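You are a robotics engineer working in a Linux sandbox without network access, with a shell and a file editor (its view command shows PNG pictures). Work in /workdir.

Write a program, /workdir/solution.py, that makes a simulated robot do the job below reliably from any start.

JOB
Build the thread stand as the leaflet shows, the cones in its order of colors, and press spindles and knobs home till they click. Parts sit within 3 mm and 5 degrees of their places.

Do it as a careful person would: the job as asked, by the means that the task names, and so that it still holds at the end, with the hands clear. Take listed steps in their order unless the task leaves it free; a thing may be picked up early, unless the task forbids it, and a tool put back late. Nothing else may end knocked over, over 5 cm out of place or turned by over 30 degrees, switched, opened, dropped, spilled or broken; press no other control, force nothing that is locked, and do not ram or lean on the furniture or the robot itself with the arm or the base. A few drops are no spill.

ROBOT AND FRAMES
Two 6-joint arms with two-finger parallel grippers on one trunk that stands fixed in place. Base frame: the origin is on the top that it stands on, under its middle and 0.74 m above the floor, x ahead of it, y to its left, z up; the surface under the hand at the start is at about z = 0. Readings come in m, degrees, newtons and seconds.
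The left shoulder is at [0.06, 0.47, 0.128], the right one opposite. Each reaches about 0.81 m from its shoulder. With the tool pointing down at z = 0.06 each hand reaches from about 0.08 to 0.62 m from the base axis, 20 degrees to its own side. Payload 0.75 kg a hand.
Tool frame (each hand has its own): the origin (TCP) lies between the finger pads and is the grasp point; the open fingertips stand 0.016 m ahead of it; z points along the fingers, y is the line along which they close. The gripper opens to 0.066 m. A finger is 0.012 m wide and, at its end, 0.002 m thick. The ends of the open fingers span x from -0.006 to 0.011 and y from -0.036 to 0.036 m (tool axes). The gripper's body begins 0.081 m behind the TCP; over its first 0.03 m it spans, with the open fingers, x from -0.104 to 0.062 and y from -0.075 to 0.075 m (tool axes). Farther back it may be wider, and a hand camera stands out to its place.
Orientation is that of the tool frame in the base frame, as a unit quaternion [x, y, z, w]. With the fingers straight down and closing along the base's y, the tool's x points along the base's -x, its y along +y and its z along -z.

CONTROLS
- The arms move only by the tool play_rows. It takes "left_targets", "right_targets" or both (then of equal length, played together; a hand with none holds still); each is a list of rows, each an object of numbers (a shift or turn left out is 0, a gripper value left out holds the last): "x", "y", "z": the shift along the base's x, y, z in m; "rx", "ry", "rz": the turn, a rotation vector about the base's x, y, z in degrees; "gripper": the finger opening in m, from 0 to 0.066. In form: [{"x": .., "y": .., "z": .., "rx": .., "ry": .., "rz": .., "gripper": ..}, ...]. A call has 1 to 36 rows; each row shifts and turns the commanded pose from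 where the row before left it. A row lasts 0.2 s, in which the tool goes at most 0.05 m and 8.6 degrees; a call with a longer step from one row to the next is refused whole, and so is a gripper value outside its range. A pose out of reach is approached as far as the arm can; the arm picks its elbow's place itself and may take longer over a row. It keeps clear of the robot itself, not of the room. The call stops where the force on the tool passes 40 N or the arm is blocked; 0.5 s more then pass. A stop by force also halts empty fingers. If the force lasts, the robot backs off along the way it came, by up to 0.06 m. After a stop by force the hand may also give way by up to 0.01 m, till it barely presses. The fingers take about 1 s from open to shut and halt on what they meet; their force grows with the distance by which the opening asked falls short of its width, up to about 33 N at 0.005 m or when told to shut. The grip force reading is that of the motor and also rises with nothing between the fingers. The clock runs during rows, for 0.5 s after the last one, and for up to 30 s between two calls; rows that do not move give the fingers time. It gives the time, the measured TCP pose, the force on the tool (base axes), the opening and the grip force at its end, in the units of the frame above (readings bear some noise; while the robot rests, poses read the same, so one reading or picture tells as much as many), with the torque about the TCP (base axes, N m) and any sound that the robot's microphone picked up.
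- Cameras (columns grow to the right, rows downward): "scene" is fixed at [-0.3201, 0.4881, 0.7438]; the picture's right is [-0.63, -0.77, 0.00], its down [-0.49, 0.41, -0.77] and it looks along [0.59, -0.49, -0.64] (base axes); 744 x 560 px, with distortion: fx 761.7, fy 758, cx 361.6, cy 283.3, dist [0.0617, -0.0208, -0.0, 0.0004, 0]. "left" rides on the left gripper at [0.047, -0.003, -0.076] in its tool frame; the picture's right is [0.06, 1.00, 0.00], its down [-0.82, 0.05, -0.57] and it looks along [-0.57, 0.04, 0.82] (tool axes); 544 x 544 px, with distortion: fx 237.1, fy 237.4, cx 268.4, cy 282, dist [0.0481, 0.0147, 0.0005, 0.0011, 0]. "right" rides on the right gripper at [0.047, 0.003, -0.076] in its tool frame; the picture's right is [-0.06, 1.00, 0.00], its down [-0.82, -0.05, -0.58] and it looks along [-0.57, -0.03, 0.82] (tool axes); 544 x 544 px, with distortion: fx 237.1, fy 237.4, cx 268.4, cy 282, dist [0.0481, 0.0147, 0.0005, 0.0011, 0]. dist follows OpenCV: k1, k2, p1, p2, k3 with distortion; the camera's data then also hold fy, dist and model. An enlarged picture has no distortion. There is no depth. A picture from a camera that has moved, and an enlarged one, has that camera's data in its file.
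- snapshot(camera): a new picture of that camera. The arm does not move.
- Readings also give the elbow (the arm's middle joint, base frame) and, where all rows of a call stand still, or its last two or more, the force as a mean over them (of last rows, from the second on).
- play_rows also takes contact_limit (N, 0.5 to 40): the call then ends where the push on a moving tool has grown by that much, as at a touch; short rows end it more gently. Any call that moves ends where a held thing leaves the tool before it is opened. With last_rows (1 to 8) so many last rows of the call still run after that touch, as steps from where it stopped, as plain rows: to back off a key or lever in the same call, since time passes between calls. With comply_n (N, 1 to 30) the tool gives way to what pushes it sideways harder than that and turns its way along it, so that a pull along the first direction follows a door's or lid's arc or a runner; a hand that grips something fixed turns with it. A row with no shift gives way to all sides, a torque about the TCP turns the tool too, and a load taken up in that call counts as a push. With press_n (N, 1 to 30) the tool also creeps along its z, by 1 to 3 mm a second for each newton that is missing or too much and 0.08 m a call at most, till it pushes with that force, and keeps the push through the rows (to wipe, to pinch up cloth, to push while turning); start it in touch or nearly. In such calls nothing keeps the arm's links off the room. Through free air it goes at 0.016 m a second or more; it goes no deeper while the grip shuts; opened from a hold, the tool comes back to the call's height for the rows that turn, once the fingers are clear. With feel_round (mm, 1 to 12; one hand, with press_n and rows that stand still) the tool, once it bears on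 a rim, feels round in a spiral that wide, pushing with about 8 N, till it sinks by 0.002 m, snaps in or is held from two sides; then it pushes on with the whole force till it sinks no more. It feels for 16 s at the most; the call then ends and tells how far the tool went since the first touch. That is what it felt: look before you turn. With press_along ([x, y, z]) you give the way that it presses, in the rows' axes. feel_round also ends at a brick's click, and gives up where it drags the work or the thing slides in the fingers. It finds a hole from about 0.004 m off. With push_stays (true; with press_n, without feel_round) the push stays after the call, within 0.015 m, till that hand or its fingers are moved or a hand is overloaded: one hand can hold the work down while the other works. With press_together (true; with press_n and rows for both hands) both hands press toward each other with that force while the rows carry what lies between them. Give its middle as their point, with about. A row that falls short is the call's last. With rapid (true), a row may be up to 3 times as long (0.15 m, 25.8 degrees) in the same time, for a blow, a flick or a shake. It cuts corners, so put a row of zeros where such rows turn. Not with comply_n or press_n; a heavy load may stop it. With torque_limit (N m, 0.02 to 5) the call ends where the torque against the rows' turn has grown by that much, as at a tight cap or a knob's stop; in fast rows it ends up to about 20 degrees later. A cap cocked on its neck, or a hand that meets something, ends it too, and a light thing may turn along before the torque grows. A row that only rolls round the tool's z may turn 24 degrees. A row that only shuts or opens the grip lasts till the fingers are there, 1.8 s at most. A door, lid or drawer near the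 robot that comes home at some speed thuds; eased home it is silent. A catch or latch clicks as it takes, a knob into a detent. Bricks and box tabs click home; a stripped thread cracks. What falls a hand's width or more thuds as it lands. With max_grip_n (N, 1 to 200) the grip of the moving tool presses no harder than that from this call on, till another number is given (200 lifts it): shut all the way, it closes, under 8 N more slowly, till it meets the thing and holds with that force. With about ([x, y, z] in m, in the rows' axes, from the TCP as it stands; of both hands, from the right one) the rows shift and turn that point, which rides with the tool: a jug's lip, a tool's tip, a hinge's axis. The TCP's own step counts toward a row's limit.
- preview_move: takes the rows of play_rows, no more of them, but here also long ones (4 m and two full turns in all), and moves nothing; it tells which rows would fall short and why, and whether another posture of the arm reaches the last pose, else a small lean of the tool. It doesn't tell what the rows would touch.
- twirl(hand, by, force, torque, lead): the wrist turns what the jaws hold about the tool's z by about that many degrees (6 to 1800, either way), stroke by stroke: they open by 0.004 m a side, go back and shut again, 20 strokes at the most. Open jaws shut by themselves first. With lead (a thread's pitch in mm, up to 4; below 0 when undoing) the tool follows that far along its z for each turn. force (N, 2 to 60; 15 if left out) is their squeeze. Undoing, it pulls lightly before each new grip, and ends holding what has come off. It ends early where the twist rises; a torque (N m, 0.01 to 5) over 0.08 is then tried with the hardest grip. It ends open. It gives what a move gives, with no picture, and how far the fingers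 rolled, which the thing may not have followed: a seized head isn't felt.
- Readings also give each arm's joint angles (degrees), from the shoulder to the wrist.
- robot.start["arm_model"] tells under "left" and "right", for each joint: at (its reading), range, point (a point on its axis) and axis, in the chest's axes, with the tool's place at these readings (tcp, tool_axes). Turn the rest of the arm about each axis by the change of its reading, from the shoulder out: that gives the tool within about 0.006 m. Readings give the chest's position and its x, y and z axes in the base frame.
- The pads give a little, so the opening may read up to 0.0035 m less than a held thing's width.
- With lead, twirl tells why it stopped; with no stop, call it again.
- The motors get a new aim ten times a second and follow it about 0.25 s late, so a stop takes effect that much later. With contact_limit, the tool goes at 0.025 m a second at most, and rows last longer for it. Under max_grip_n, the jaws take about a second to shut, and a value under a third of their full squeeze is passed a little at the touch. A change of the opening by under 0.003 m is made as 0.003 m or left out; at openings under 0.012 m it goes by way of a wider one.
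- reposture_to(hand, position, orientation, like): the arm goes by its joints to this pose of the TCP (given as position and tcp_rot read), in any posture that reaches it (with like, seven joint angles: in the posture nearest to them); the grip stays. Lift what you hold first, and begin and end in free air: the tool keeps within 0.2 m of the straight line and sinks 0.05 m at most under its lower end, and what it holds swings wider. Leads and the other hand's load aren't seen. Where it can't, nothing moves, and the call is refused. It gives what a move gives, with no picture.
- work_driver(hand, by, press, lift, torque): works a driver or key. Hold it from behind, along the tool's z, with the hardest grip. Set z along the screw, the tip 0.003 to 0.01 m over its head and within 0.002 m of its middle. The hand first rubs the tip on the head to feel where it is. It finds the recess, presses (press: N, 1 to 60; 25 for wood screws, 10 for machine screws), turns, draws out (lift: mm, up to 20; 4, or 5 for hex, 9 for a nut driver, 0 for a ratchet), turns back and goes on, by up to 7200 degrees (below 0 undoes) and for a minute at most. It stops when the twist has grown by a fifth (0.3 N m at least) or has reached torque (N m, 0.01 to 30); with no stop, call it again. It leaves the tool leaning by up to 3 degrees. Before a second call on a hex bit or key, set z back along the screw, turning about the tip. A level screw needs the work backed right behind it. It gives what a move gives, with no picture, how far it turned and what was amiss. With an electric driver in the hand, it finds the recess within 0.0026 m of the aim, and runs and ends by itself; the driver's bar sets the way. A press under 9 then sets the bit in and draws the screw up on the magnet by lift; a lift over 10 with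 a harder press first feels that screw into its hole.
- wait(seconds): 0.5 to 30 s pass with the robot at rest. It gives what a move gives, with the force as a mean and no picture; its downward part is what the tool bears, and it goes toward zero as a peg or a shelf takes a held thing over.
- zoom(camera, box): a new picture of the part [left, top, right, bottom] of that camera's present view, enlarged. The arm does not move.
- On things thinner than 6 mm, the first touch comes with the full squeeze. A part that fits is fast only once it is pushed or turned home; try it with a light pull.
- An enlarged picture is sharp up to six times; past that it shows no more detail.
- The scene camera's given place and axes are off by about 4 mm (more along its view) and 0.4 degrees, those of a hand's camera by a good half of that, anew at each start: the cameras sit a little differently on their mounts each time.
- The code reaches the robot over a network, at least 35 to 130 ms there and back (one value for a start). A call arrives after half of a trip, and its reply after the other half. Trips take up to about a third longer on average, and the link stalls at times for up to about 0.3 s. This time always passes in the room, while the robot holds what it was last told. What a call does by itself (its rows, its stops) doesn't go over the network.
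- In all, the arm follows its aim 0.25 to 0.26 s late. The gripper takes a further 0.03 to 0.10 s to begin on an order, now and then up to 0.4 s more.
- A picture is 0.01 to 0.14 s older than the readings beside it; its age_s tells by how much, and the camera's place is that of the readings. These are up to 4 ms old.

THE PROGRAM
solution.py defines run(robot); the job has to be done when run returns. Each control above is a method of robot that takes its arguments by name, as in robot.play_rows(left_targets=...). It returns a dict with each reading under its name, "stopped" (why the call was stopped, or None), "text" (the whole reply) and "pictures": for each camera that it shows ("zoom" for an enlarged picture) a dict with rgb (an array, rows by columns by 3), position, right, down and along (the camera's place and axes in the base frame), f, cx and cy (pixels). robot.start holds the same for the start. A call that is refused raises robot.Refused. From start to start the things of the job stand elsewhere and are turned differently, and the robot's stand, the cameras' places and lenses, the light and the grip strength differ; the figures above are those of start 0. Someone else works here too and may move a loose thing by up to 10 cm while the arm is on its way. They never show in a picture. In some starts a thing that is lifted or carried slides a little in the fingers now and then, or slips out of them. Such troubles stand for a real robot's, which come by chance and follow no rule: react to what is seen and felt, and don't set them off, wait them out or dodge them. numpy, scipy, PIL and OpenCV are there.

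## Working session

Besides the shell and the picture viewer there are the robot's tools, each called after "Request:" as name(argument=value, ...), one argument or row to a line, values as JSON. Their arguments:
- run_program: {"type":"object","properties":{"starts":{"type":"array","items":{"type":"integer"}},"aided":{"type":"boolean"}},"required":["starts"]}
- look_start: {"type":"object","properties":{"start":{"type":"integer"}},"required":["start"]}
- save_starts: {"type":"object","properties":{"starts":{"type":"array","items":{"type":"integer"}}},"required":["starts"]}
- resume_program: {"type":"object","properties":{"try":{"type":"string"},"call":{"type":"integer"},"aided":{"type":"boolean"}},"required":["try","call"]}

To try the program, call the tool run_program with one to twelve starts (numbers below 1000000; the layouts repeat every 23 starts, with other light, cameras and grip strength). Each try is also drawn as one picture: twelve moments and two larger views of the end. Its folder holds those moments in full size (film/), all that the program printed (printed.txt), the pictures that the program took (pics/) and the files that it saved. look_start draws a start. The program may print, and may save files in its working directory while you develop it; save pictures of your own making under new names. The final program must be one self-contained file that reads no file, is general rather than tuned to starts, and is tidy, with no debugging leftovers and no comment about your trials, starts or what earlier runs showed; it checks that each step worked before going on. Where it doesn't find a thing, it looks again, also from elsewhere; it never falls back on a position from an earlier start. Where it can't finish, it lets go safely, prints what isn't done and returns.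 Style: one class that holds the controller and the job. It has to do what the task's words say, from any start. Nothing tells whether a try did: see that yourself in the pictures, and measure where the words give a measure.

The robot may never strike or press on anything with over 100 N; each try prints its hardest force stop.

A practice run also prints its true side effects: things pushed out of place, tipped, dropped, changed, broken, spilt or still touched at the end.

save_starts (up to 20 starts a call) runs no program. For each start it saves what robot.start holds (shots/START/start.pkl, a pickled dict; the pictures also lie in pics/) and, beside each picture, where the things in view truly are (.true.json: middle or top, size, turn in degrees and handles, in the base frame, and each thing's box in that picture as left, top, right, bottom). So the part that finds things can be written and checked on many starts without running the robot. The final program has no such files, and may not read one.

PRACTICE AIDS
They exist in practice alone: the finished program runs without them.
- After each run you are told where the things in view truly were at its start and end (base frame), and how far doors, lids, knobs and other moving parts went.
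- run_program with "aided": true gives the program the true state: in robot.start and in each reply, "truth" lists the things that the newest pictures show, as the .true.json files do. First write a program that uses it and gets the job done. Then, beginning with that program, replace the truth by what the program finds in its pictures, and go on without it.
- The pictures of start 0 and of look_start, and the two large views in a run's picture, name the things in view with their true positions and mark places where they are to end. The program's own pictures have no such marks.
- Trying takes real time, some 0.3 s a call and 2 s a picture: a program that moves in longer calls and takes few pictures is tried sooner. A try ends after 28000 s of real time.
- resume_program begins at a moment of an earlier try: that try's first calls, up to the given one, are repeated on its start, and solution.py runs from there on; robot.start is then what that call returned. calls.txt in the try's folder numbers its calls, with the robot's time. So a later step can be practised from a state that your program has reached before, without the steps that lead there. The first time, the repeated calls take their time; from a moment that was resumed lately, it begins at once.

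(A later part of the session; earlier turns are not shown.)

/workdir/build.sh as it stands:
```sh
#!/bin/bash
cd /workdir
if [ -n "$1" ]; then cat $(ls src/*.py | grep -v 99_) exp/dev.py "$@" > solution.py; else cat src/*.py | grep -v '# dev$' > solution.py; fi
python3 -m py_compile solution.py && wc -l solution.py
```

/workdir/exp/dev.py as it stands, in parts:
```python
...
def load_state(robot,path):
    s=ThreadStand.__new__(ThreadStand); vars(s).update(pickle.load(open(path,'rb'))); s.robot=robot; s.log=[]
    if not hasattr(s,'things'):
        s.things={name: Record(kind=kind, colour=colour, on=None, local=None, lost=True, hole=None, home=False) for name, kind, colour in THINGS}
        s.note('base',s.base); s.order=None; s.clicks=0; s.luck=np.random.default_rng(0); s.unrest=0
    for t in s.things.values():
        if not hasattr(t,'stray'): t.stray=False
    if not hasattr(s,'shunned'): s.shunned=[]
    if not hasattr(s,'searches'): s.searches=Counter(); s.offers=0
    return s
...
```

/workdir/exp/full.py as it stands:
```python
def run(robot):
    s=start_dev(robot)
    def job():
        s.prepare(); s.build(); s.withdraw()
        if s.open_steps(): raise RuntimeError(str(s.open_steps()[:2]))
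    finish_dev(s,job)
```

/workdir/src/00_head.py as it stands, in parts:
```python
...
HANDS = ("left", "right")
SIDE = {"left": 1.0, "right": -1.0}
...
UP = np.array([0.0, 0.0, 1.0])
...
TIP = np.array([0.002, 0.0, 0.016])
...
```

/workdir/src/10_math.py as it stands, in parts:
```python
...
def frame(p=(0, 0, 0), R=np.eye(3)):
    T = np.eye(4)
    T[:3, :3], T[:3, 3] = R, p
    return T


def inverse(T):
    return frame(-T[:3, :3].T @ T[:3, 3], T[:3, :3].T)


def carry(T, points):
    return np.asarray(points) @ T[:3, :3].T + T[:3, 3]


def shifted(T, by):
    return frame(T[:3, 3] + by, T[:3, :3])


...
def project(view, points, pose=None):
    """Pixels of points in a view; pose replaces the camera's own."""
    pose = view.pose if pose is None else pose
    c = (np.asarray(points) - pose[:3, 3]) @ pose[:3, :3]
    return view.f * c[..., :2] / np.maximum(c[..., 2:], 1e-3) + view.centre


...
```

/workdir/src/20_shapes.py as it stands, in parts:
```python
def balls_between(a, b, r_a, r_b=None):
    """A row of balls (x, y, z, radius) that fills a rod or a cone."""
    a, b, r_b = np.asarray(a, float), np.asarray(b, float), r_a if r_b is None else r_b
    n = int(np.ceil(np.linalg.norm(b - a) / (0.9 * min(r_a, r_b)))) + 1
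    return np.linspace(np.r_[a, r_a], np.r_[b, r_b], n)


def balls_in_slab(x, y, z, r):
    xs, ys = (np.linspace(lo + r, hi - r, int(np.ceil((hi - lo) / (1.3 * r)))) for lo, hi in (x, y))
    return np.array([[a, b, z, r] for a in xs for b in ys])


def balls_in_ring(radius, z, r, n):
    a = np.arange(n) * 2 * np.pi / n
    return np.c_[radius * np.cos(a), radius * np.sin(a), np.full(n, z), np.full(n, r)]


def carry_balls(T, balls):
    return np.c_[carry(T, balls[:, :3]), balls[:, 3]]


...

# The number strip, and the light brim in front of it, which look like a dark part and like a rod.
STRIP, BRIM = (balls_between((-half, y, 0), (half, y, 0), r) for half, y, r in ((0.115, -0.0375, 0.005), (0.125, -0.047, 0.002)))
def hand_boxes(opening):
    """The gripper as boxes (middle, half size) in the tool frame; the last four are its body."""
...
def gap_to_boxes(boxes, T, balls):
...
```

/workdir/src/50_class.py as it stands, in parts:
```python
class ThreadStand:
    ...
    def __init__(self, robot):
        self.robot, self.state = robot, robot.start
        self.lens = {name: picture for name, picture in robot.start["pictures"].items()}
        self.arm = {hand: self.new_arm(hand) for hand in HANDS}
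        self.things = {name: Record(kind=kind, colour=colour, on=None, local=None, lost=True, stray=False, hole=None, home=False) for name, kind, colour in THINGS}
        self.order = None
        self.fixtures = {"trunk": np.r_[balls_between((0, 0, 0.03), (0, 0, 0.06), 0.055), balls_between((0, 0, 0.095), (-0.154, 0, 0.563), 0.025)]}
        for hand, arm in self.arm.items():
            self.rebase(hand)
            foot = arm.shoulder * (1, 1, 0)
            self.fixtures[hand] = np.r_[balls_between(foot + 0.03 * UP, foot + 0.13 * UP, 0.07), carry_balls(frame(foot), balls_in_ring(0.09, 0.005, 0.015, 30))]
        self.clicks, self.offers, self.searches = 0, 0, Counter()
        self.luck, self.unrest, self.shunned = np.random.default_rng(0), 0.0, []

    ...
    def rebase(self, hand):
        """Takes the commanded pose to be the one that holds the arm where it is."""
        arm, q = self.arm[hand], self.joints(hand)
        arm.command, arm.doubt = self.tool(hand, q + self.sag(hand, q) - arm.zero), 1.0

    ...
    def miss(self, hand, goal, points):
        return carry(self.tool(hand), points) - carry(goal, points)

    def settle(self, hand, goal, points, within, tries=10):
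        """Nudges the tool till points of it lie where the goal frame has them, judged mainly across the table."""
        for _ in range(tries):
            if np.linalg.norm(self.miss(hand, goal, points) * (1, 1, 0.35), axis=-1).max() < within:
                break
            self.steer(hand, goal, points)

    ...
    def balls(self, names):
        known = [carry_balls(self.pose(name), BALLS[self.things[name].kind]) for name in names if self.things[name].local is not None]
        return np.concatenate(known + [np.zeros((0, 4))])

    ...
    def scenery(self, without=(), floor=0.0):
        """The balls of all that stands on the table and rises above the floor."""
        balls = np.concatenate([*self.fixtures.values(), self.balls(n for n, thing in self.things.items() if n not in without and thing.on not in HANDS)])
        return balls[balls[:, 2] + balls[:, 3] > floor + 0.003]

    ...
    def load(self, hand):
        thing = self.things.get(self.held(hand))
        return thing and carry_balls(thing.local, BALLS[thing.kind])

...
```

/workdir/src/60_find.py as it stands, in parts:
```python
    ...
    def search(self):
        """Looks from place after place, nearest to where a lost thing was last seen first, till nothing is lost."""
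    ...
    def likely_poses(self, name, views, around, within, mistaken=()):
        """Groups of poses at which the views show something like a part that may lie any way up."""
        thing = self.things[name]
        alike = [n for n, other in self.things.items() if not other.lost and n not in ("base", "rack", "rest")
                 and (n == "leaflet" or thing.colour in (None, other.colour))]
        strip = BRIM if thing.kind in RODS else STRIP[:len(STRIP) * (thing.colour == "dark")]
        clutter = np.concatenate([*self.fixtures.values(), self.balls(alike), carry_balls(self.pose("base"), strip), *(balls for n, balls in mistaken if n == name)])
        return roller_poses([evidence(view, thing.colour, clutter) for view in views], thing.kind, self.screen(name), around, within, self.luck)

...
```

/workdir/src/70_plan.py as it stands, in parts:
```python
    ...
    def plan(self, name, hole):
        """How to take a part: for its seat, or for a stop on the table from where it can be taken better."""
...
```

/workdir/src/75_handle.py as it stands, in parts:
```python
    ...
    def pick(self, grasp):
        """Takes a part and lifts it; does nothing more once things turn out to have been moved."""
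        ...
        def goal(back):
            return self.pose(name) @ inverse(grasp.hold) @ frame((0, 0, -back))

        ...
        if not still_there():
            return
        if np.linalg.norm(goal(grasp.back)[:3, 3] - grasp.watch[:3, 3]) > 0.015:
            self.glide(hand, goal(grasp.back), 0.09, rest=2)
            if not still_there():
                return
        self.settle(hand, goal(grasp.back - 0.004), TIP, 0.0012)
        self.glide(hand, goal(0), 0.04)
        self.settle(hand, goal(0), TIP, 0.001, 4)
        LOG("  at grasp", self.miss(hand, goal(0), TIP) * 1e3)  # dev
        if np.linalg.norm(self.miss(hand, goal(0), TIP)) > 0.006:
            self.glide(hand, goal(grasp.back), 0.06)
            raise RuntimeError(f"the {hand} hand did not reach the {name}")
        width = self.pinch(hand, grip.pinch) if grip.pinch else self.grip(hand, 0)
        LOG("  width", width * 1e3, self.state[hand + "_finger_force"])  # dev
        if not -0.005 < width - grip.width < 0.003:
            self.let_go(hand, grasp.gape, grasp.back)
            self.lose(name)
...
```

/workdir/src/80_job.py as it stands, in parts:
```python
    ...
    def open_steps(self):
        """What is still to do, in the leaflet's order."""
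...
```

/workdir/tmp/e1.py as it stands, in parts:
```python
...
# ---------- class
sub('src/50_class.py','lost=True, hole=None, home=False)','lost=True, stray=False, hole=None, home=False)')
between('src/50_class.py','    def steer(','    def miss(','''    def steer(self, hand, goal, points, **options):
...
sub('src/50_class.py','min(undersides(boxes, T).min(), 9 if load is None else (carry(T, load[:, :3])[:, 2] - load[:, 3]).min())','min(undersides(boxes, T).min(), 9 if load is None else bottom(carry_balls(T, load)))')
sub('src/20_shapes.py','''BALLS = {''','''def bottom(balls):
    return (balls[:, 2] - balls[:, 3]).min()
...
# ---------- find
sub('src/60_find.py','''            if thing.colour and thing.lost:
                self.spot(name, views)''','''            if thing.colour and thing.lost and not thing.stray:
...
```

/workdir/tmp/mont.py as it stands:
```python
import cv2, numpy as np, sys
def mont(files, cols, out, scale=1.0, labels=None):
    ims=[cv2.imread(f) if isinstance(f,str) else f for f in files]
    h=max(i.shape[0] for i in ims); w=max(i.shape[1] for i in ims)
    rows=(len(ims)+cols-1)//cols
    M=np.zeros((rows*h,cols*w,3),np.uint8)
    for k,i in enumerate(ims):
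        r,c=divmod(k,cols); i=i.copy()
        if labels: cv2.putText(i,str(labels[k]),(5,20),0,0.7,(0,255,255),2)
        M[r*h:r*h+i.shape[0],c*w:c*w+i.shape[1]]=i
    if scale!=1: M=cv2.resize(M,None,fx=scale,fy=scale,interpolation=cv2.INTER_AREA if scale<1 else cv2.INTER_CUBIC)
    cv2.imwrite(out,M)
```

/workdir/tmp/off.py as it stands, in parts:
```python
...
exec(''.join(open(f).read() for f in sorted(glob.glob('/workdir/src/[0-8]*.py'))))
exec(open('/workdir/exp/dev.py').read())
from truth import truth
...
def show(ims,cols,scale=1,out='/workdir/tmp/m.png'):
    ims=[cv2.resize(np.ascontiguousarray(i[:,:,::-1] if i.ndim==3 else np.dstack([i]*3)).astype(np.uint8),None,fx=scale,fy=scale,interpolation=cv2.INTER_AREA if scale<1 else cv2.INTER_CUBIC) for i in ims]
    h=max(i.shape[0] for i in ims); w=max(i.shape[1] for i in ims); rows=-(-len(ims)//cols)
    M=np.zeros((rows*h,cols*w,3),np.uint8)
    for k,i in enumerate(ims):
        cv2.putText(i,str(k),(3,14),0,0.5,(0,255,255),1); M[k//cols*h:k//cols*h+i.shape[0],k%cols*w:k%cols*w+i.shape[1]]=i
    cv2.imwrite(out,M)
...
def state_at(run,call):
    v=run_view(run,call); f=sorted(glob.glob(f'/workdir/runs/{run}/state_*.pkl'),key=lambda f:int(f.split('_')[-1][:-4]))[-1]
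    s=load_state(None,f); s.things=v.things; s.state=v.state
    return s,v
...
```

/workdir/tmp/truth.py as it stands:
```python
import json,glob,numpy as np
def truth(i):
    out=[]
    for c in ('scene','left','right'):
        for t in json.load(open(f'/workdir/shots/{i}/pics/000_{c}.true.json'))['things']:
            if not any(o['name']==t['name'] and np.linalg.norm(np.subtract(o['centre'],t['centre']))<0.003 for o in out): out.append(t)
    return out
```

View /workdir/tmp/m.png

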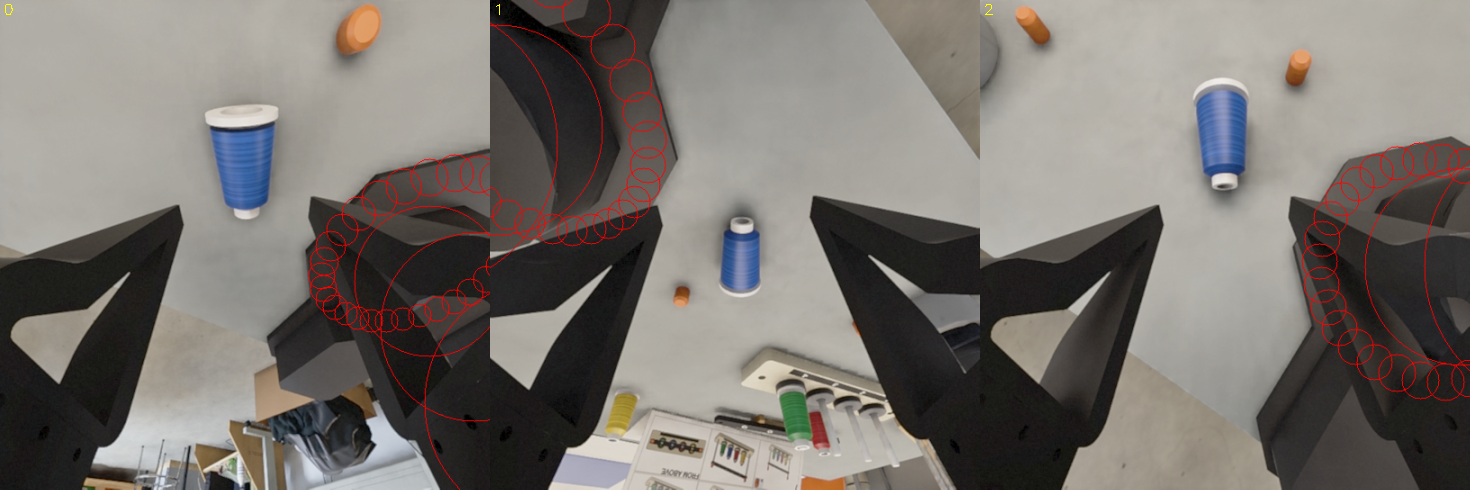

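View /workdir/start0/pics/000_scene.png

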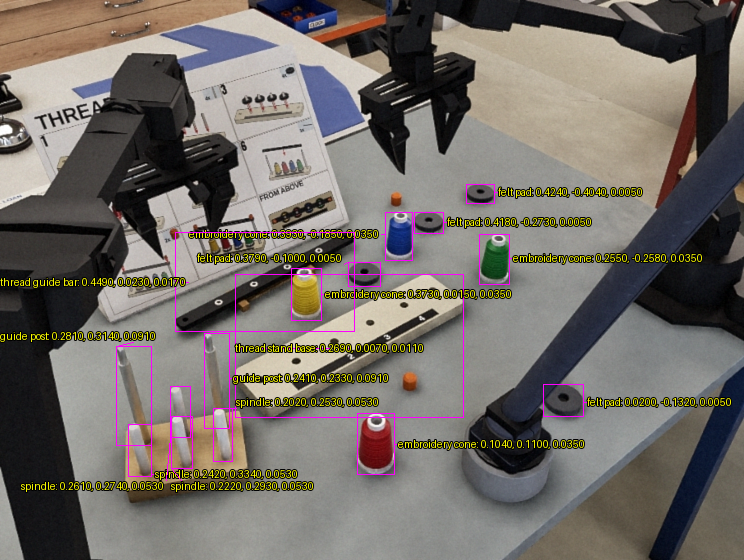

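```bash
cd /workdir && cat > tmp/t_x.py <<'E'
exec(open('/workdir/tmp/off.py').read())
run='058_start101'
ims=[]
cands=[]
for r in sorted(glob.glob('/workdir/runs/05[3678]*/meta.pkl')):
    M=pickle.load(open(r,'rb'))
    for k,m in M.items():
        if m['f']<260 and m['camera']!='scene':
            for side in (1,-1):
                pts=np.array([(-0.13,side*0.40,0.0),(-0.13,side*0.42,0.08),(0.06,side*0.38,0.0),(0.06,side*0.47,0.13)])
                p=carry(inverse(m['pose']),pts); n=p[:,:2]/np.maximum(p[:,2:],1e-3)*m['f']+m['centre']
                sc=np.abs((n-(272,130))/(1.8,1)).max()+(p[:,2].min()<0)*1e4
                cands.append((sc,r.split('/')[-2],k,side))
cands.sort(); print(cands[:6])
seen=set()
for sc,run,k,side in cands:
    if run in seen or len(ims)==4: continue
    seen.add(run)
    s,v=state_at(run,k); im=np.clip(255*(v.rgb/255.)**0.5,0,255).astype(np.uint8)
    o=np.array([0.06,side*0.47,0])
    def line(a,b,col):
        P=np.linspace(o+a,o+b,30); d=carry(inverse(v.pose),P)[:,2]>0.03
        for p in project(v,P[d]):
            if np.abs(p).max()<2000: cv2.circle(im,p.astype(int),1,col,-1)
    for y in (-0.075,0.075):
        line((-0.197,y,0),(0,y,0),(255,0,0))
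    for y in (-0.05,0.05):
        line((-0.197,y,0.075),(0,y,0.075),(0,255,0))
    line((-0.197,-0.075,0),(-0.197,0.075,0),(255,0,0)); line((-0.197,-0.05,0.075),(-0.197,0.05,0.075),(0,255,0))
    for z,r,col in ((0.079,0.07,(0,255,255)),(0.0,0.105,(255,255,0))):
        for a in np.arange(0,6.28,0.1): line((r*np.cos(a),r*np.sin(a),z),(r*np.cos(a),r*np.sin(a),z),col)
    ims.append(im)
show(ims,2,1.0)
E
python3 tmp/t_x.py
```

```text
[(np.float64(136.095475721608), '053_start69', 641, -1), (np.float64(139.67739468276937), '056_start76', 426, 1), (np.float64(140.20893119048634), '056_start82', 430, 1), (np.float64(140.56169011340384), '056_start84', 455, 1), (np.float64(141.15687379490305), '056_start79', 669, -1), (np.float64(141.17484385055423), '056_start80', 423, 1)]
```

View /workdir/tmp/m.png

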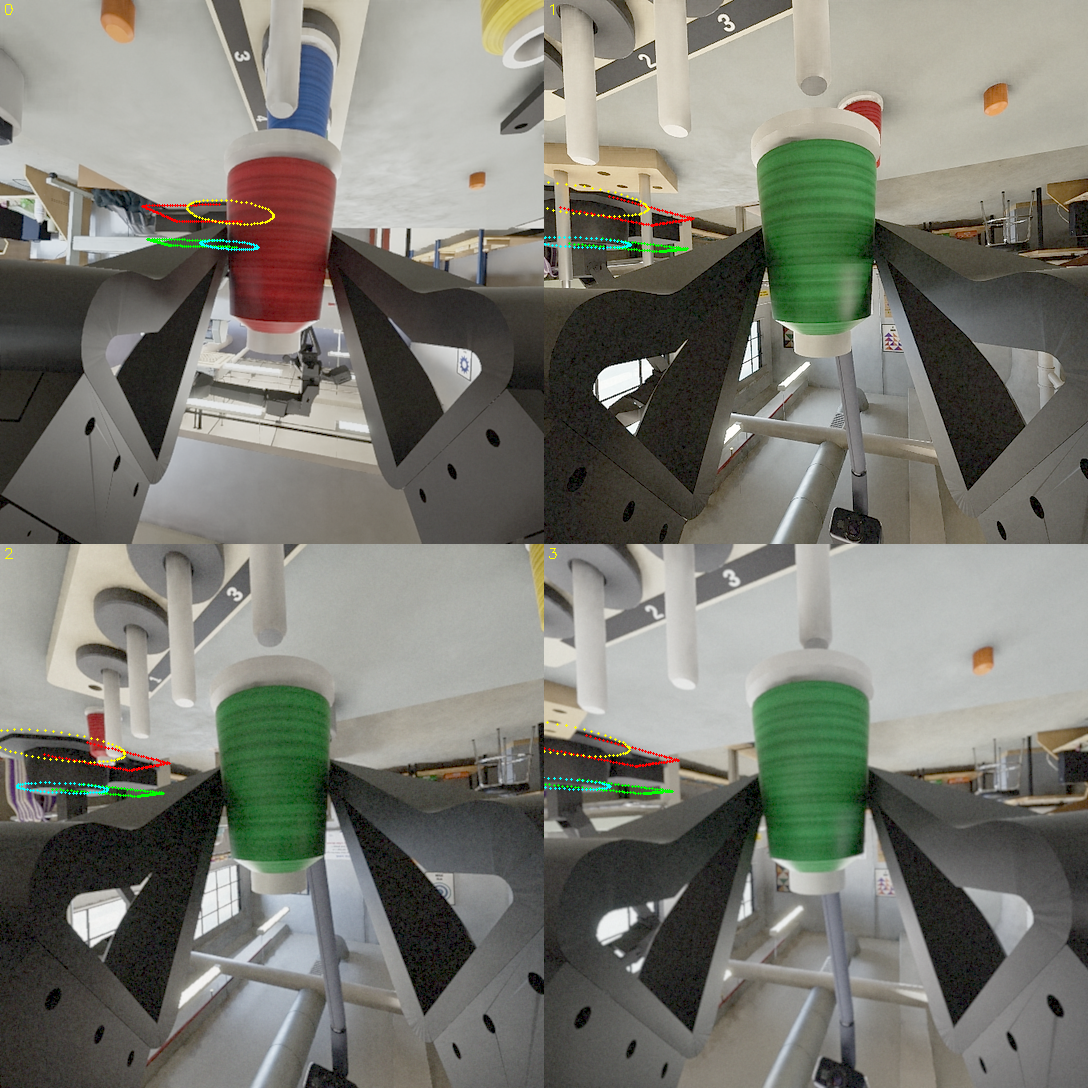

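```bash
cd /workdir && cat > tmp/t_x.py <<'E'
exec(open('/workdir/tmp/off.py').read())
def surf(T,opening):
    m,h=hand_boxes(opening); g=np.linspace(-1,1,7); G=np.array(list(product(g,g,g)))
    return [carry(T,mm+hh*G) for mm,hh in zip(m,h)]
def prof(T,side,opening):
    P=np.concatenate(surf(T,opening))-(0.06,side*0.47,0)
    r=np.hypot(P[:,0],P[:,1]); out=[]
    for z in (0.06,0.08,0.09,0.1,0.12,0.15):
        k=P[:,2]<z; out.append(r[k].min() if k.any() else 9)
    box=np.maximum(np.c_[np.maximum(P[:,0]-0.102,-0.2-P[:,0]),np.abs(P[:,1])-0.102,P[:,2]-0.08],-9).max(1).min()
    return np.array(out)*1e3,box*1e3
res=[]
for f in sorted(glob.glob('/workdir/runs/05[2-8]*/log.txt')+glob.glob('/workdir/runs/04[5-9]*/log.txt')):
    run=f.split('/')[-2]
    if not os.path.exists(f[:-7]+'meta.pkl'): continue
    M=pickle.load(open(f[:-7]+'meta.pkl','rb')); L=open(f).read().splitlines(); pick=None
    for l in L:
        c=int(l[1:].split()[0])
        if '] pick ' in l: pick=l; grasp=None
        if 'at grasp' in l: grasp=l
        if ']   hold' in l and pick and grasp and c in M:
            T=shifted(M[c]['tool'],-0.04*UP); side=SIDE[M[c]['camera']]
            p,b=prof(T,side,0.06)
            res.append((b,run,pick[pick.index('pick'):][:40],p,grasp[grasp.index('at grasp'):],T[:3,3]*1e3)); pick=None
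res.sort(key=lambda r:r[0])
for r in res[:16]: print(round(r[0]),r[1],r[2],r[3].round(),r[4],r[5].round())
s=load_state(None,'/workdir/runs/058_start101/state_497.pkl')
for T in s.shunned: print(prof(T,-1,0.056), prof(T@frame((0,0,-0.025)),-1,0.056))
E
python3 tmp/t_x.py; grep -l "robot's body" runs/*/printed.txt runs/*/calls.txt 2>/dev/null | head; grep -h "did not reach" runs/05*/log.txt | wc -l
```

```text
runs/009_start1/printed.txt
runs/054_start70/printed.txt
5Traceback (most recent call last):
  File "/workdir/tmp/t_x.py", line 18, in <module>
    c=int(l[1:].split()[0])
ValueError: invalid literal for int() with base 10: 'File'
```

```bash
cd /workdir && sed -i "s/^        c=int(l\[1:\].split()\[0\])/        if not l.startswith('['): continue\n        c=int(l[1:].split()[0])/" tmp/t_x.py && python3 tmp/t_x.py; grep -h "robot's body" runs/009_start1/printed.txt runs/054_start70/printed.txt | cut -c1-300
```

```text
-9 057_start87 pick pad 4 right lean 0 cost 1.9  gape 0 [124. 124.  87.  87.  87.  87.] at grasp [ 0.17 -0.1  -0.31] [ 201. -417.   17.]
-8 055_start70 pick blue cone right lean 55 cost 15.6   [132. 121. 117. 116. 115. 115.] at grasp [ 1.83 -0.26  0.68] [ 172. -315.   23.]
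-7 045_start64 pick pad 4 right lean 0 cost 2.1  gape 0 [126. 126.  89.  89.  89.  89.] at grasp [-0.28 -0.16 -0.06] [ 203. -416.   18.]
-6 053_start70 pick blue cone right lean 55 cost 10.9   [135. 122. 119. 117. 117. 117.] at grasp [ 0.86 -0.15  0.46] [ 168. -307.   23.]
-6 057_start96 pick pad 4 right lean 10 cost 1.9  gape  [123. 123. 123.  94.  94.  94.] at grasp [ 0.68 -0.22  1.02] [ 101. -333.   17.]
-5 045_start50 pick pad 4 right lean 10 cost 1.9  gape  [124. 124. 124.  94.  94.  94.] at grasp [-0.2  -0.44 -0.39] [ 102. -333.   18.]
-3 052_start63 pick spindle 2 left lean 10 cost 1.3  ga [9000.  118.  111.  104.   84.   81.] at grasp [ 0.15 -0.03  0.67] [145. 359.  95.]
-3 057_start86 pick spindle 2 left lean 10 cost 1.3  ga [9000.  119.  112.  106.   87.   82.] at grasp [-0.11 -0.04  0.94] [145. 357.  95.]
0 056_start78 pick spindle 1 left lean 10 cost 1.0  ga [9000.  144.  136.  129.  108.  105.] at grasp [-0.02 -0.06  0.47] [161. 335.  96.]
0 052_start55 pick spindle 1 left lean 10 cost 1.0  ga [9000.  145.  137.  130.  109.  105.] at grasp [ 0.36 -0.6   0.34] [161. 333.  97.]
1 058_start101 pick spindle 1 left lean 10 cost 1.0  ga [9000.  145.  137.  130.  110.  106.] at grasp [ 0.41 -0.12  0.46] [163. 334.  95.]
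3 057_start89 pick pad 4 right lean 0 cost 1.7  gape 0 [114. 114.  88.  88.  88.  88.] at grasp [-0.29 -0.44  0.59] [  63. -320.   19.]
6 053_start74 pick spindle 2 right lean 90 cost 15.6 s [127. 127.  93.  93.  93.  93.] at grasp [-0.15  0.35 -1.05] [ 215. -442.   16.]
6 053_start70 pick pad 4 right lean 0 cost 1.0  gape 0 [141. 141. 105. 105. 105. 105.] at grasp [ 0.54  0.45 -0.07] [ 161. -335.   17.]
7 057_start86 pick pad 4 right lean 0 cost 0.7  gape 0 [163. 163. 126. 126. 126. 126.] at grasp [-0.22 -0.29  2.21] [ 161. -310.   17.]
7 053_start72 pick pad 4 right lean 0 cost 1.1  gape 0 [138. 138. 100. 100. 100. 100.] at grasp [ 0.56 -0.4  -0.12] [ 175. -353.   18.]
(array([117.79,  91.65,  90.51,  90.51,  90.51,  90.51]), np.float64(-23.565568682917718)) (array([114.73, 113.13,  90.45,  89.97,  89.95,  89.95]), np.float64(-24.951430109904873))
(array([117.97,  91.06,  89.57,  89.57,  89.57,  89.57]), np.float64(-26.00552059112844)) (array([114.57, 112.7 ,  89.47,  88.55,  88.5 ,  88.5 ]), np.float64(-27.461048334997642))
(array([112.4 ,  88.56,  88.41,  88.41,  88.41,  88.41]), np.float64(-32.48314103845467)) (array([110.84, 109.3 ,  88.41,  88.41,  88.41,  88.41]), np.float64(-32.80957055156482))
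left [0.0, 0, 0.25] left hand would fall short: row 1, 2 (row 1: the arm would meet the robot's body; short by 0.005 m and 0.0 degrees; no clear posture reaches the last pose from here; it does with the tool turned by [-15.0, 0.0, 0.0] degrees about the base axes)
left [0.0, 0, 0.35] left hand would fall short: row 1, 2 (row 1: the arm would meet the robot's body; short by 0.005 m and 0.0 degrees; no clear posture reaches the last pose from here; it does with the tool turned by [-30.0, 0.0, 0.0] degrees about the base axes)
left [0.1, 0.33, 0.01] left hand would fall short: row 2 (row 2: the arm would meet the robot's body; short by 0.071 m and 0.0 degrees; no clear posture reaches the last pose from here; it does with the tool turned by [21.0, 21.0, 0.0] degrees about the base axes)
left [0.16, 0.4, 0.05] left hand would fall short: row 2 (row 2: the arm would meet the robot's body; short by 0.048 m and 0.0 degrees; no clear posture reaches the last pose from here)
right [0.1, -0.33, 0.01] right hand would fall short: row 2 (row 2: the arm would meet the robot's body; short by 0.065 m and 0.0 degrees; no clear posture reaches the last pose from here; it does with the tool turned by [-30.0, 0.0, 0.0] degrees about the base axes)
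right [0.16, -0.4, 0.05] right hand would fall short: row 2 (row 2: the arm would meet the robot's body; short by 0.047 m and 0.0 degrees; no clear posture reaches the last pose from here)
right hand would fall short: row 9, 10 (row 9: the arm would meet the robot's body; short by 0.011 m and 0.0 degrees; no clear posture reaches the last pose from here; it does with the tool turned by [-9.0, 8.0, 10.0] degrees about the base axes)
```

```bash
cd /workdir && python3 - <<'E'
s=open('src/20_shapes.py').read()
s=s.replace('''# The number strip, and''','''# The robot's own fixed parts: the trunk, and an arm's foot with the housing behind it.
TRUNK = np.r_[balls_between((0, 0, 0.03), (0, 0, 0.06), 0.055), balls_between((0, 0, 0.095), (-0.154, 0, 0.563), 0.025)]
FOOT = np.concatenate([balls_between(0.03 * UP, 0.13 * UP, 0.07), *(balls_in_ring(0.087, z, 0.018, 28) for z in (0.005, 0.033, 0.061)),
                       balls_in_slab((-0.2, 0), (-0.08, 0.08), 0.04, 0.04)])

# The number strip, and''')
open('src/20_shapes.py','w').write(s)
s=open('src/50_class.py').read()
old=s[s.index('        self.fixtures = {"trunk"'):s.index('        self.clicks, self.offers')]
new='''        self.fixtures = np.concatenate([TRUNK, *(carry_balls(frame(arm.shoulder * (1, 1, 0)), FOOT) for arm in self.arm.values())])
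        for hand in HANDS:
            self.rebase(hand)
'''
s=s.replace(old,new).replace('np.concatenate([*self.fixtures.values(), self.balls(n for n, thing in self.things.items() if n not in without and thing.on not in HANDS)])','np.r_[self.fixtures, self.balls(n for n, thing in self.things.items() if n not in without and thing.on not in HANDS)]')
s=s.replace('self.lens = {name: picture for name, picture in robot.start["pictures"].items()}','self.lens = robot.start["pictures"]')
open('src/50_class.py','w').write(s)
s=open('src/60_find.py').read()
s=s.replace('[*self.fixtures.values(), self.balls(alike)','[self.fixtures, self.balls(alike)')
open('src/60_find.py','w').write(s)
s=open('src/75_handle.py').read()
s=s.replace('''        self.settle(hand, goal(0), TIP, 0.001, 4)
''','''        if np.linalg.norm(self.miss(hand, goal(0), TIP)) < 0.01:
            self.settle(hand, goal(0), TIP, 0.001, 4)
''')
open('src/75_handle.py','w').write(s)
s=open('exp/dev.py').read()
s=s.replace("    if not hasattr(s,'shunned')","    s.fixtures=np.concatenate([TRUNK, *(carry_balls(frame(arm.shoulder * (1, 1, 0)), FOOT) for arm in s.arm.values())])\n    if not hasattr(s,'shunned')")
open('exp/dev.py','w').write(s)
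E
grep -n "fixtures" src/*.py | cut -c1-160
cat > tmp/t_x.py <<'E'
exec(open('/workdir/tmp/off.py').read())
s=load_state(None,'/workdir/runs/058_start101/state_497.pkl')
print([round(gap_to_boxes(hand_boxes(0.056),T,s.fixtures)*1e3,1) for T in s.shunned], np.linalg.norm(FOOT[:,:3]-(0,0,.128),axis=1).max())
lv=Counter()
for f in sorted(glob.glob('/workdir/runs/05[2-8]*/log.txt')+glob.glob('/workdir/runs/04[5-9]*/log.txt')):
    kind=None; last=None
    for l in list(open(f))+['[0 0s] press x']:
        m=re.search(r'\] press (\w+)',l)
        if m:
            if last: lv[(kind,)+last]+=1
            kind=m.group(1); last=None
        m=re.search(r'push (\d+) .* (\d+)$',l)
        if m: last=(int(m.group(1)),int(m.group(2))>0,'stop=None' not in l)
for k in sorted(lv): print(k,lv[k])
E
python3 tmp/t_x.py
```

```text
src/50_class.py:12:        self.fixtures = np.concatenate([TRUNK, *(carry_balls(frame(arm.shoulder * (1, 1, 0)), FOOT) for arm in self.arm.values())])
src/50_class.py:180:        balls = np.r_[self.fixtures, self.balls(n for n, thing in self.things.items() if n not in without and thing.on not in HANDS)]
src/60_find.py:144:        clutter = np.concatenate([self.fixtures, self.balls(alike), carry_balls(self.pose("base"), strip), *(balls for n, balls in mistaken i
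[-5.3, -7.0, -12.0] 0.18693314312876677
('knob', 12, True, False) 1
('knob', 22, True, False) 68
('knob', 28, True, False) 21
('knob', 33, True, False) 14
('knob', 38, True, False) 4
('knob', 43, True, False) 1
('knob', 43, True, True) 1
('spindle', 12, True, False) 1
('spindle', 22, True, False) 118
('spindle', 28, True, False) 54
('spindle', 33, True, False) 40
('spindle', 38, True, False) 22
('spindle', 43, True, False) 1
```

```bash
cd /workdir && cat > tmp/t_x.py <<'E'
exec(open('/workdir/tmp/off.py').read())
import time
for run,name in (('058_start101','blue cone'),('057_start87','pad 4'),('057_start96','pad 4'),('057_start86','spindle 2'),('057_start89','pad 4'),('057_start95',None),('058_start101','pad 4'),('058_start101','pad 3'),('058_start98','spindle 1'),('057_start88','pad 4'),('057_start85','pad 4')):
    if name is None: continue
    L=[l for l in open(f'/workdir/runs/{run}/log.txt') if '] pick '+name in l]
    l=L[1] if name=='blue cone' else L[0]
    c=int(l[1:].split()[0]); s=load_state(None,f'/workdir/runs/{run}/state_{c}.pkl')
    step=s.open_steps()[0]; t=time.time(); g=s.plan(name,step[2])
    print(run,l.strip()[:75],'->',g and (g.hand,round(np.degrees(np.arccos(-g.hold[2,2]))),round(g.total,1),g.stop is not None,round(1e3*gap_to_boxes(hand_boxes(g.gape),g.tool,s.fixtures),1)),round(time.time()-t,1))
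E
python3 tmp/t_x.py
```

```text
058_start101 [455 765s] pick blue cone right lean 55 cost 11.5 stop [310.   0.   0.] [0. -> ('right', 95, np.float64(23.7), True, 27.1) 4.5
057_start87 [339 569s] pick pad 4 right lean 0 cost 1.9  gape 0.064 [ 0.  0. 40.] -> ('right', 10, np.float64(2.8), False, 22.1) 0.5
057_start96 [352 567s] pick pad 4 right lean 10 cost 1.9  gape 0.064 [ 0.  0. 40.] -> ('right', 10, np.float64(1.9), False, 19.3) 0.3
057_start86 [136 270s] pick spindle 2 left lean 10 cost 1.3  gape 0.024 [ 0.  0. 40.] -> ('left', 10, np.float64(1.3), False, 13.0) 1.9
057_start89 [361 578s] pick pad 4 right lean 0 cost 1.7  gape 0.064 [ 0.  0. 40.] -> ('right', 10, np.float64(1.8), False, 21.2) 0.3
058_start101 [377 656s] pick pad 4 right lean 0 cost 1.3  gape 0.064 [ 0.  0. 40.] -> ('right', 10, np.float64(1.7), False, 23.9) 0.4
058_start101 [301 546s] pick pad 3 right lean 0 cost 2.0  gape 0.064 [ 0.  0. 40.] -> ('right', 0, np.float64(2.0), False, 50.0) 0.5
058_start98 [107 214s] pick spindle 1 left lean 0 cost 1.9  gape 0.024 [ 0.  0. 40.] -> ('left', 0, np.float64(1.9), False, 50.0) 2.3
057_start88 [406 665s] pick pad 4 right lean 0 cost 0.6  gape 0.064 [ 0.  0. 40.] -> ('right', 0, np.float64(0.6), False, 110.1) 0.4
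057_start85 [236 418s] pick pad 4 right lean 0 cost 3.5 stop [130.  50.   0.] [0. 0. 1. -> ('right', 0, np.float64(3.5), True, 50.0) 4.1
```

```bash
cd /workdir && ./build.sh exp/full.py; cp -r src tmp/src_059
```

```text
2092 solution.py
```

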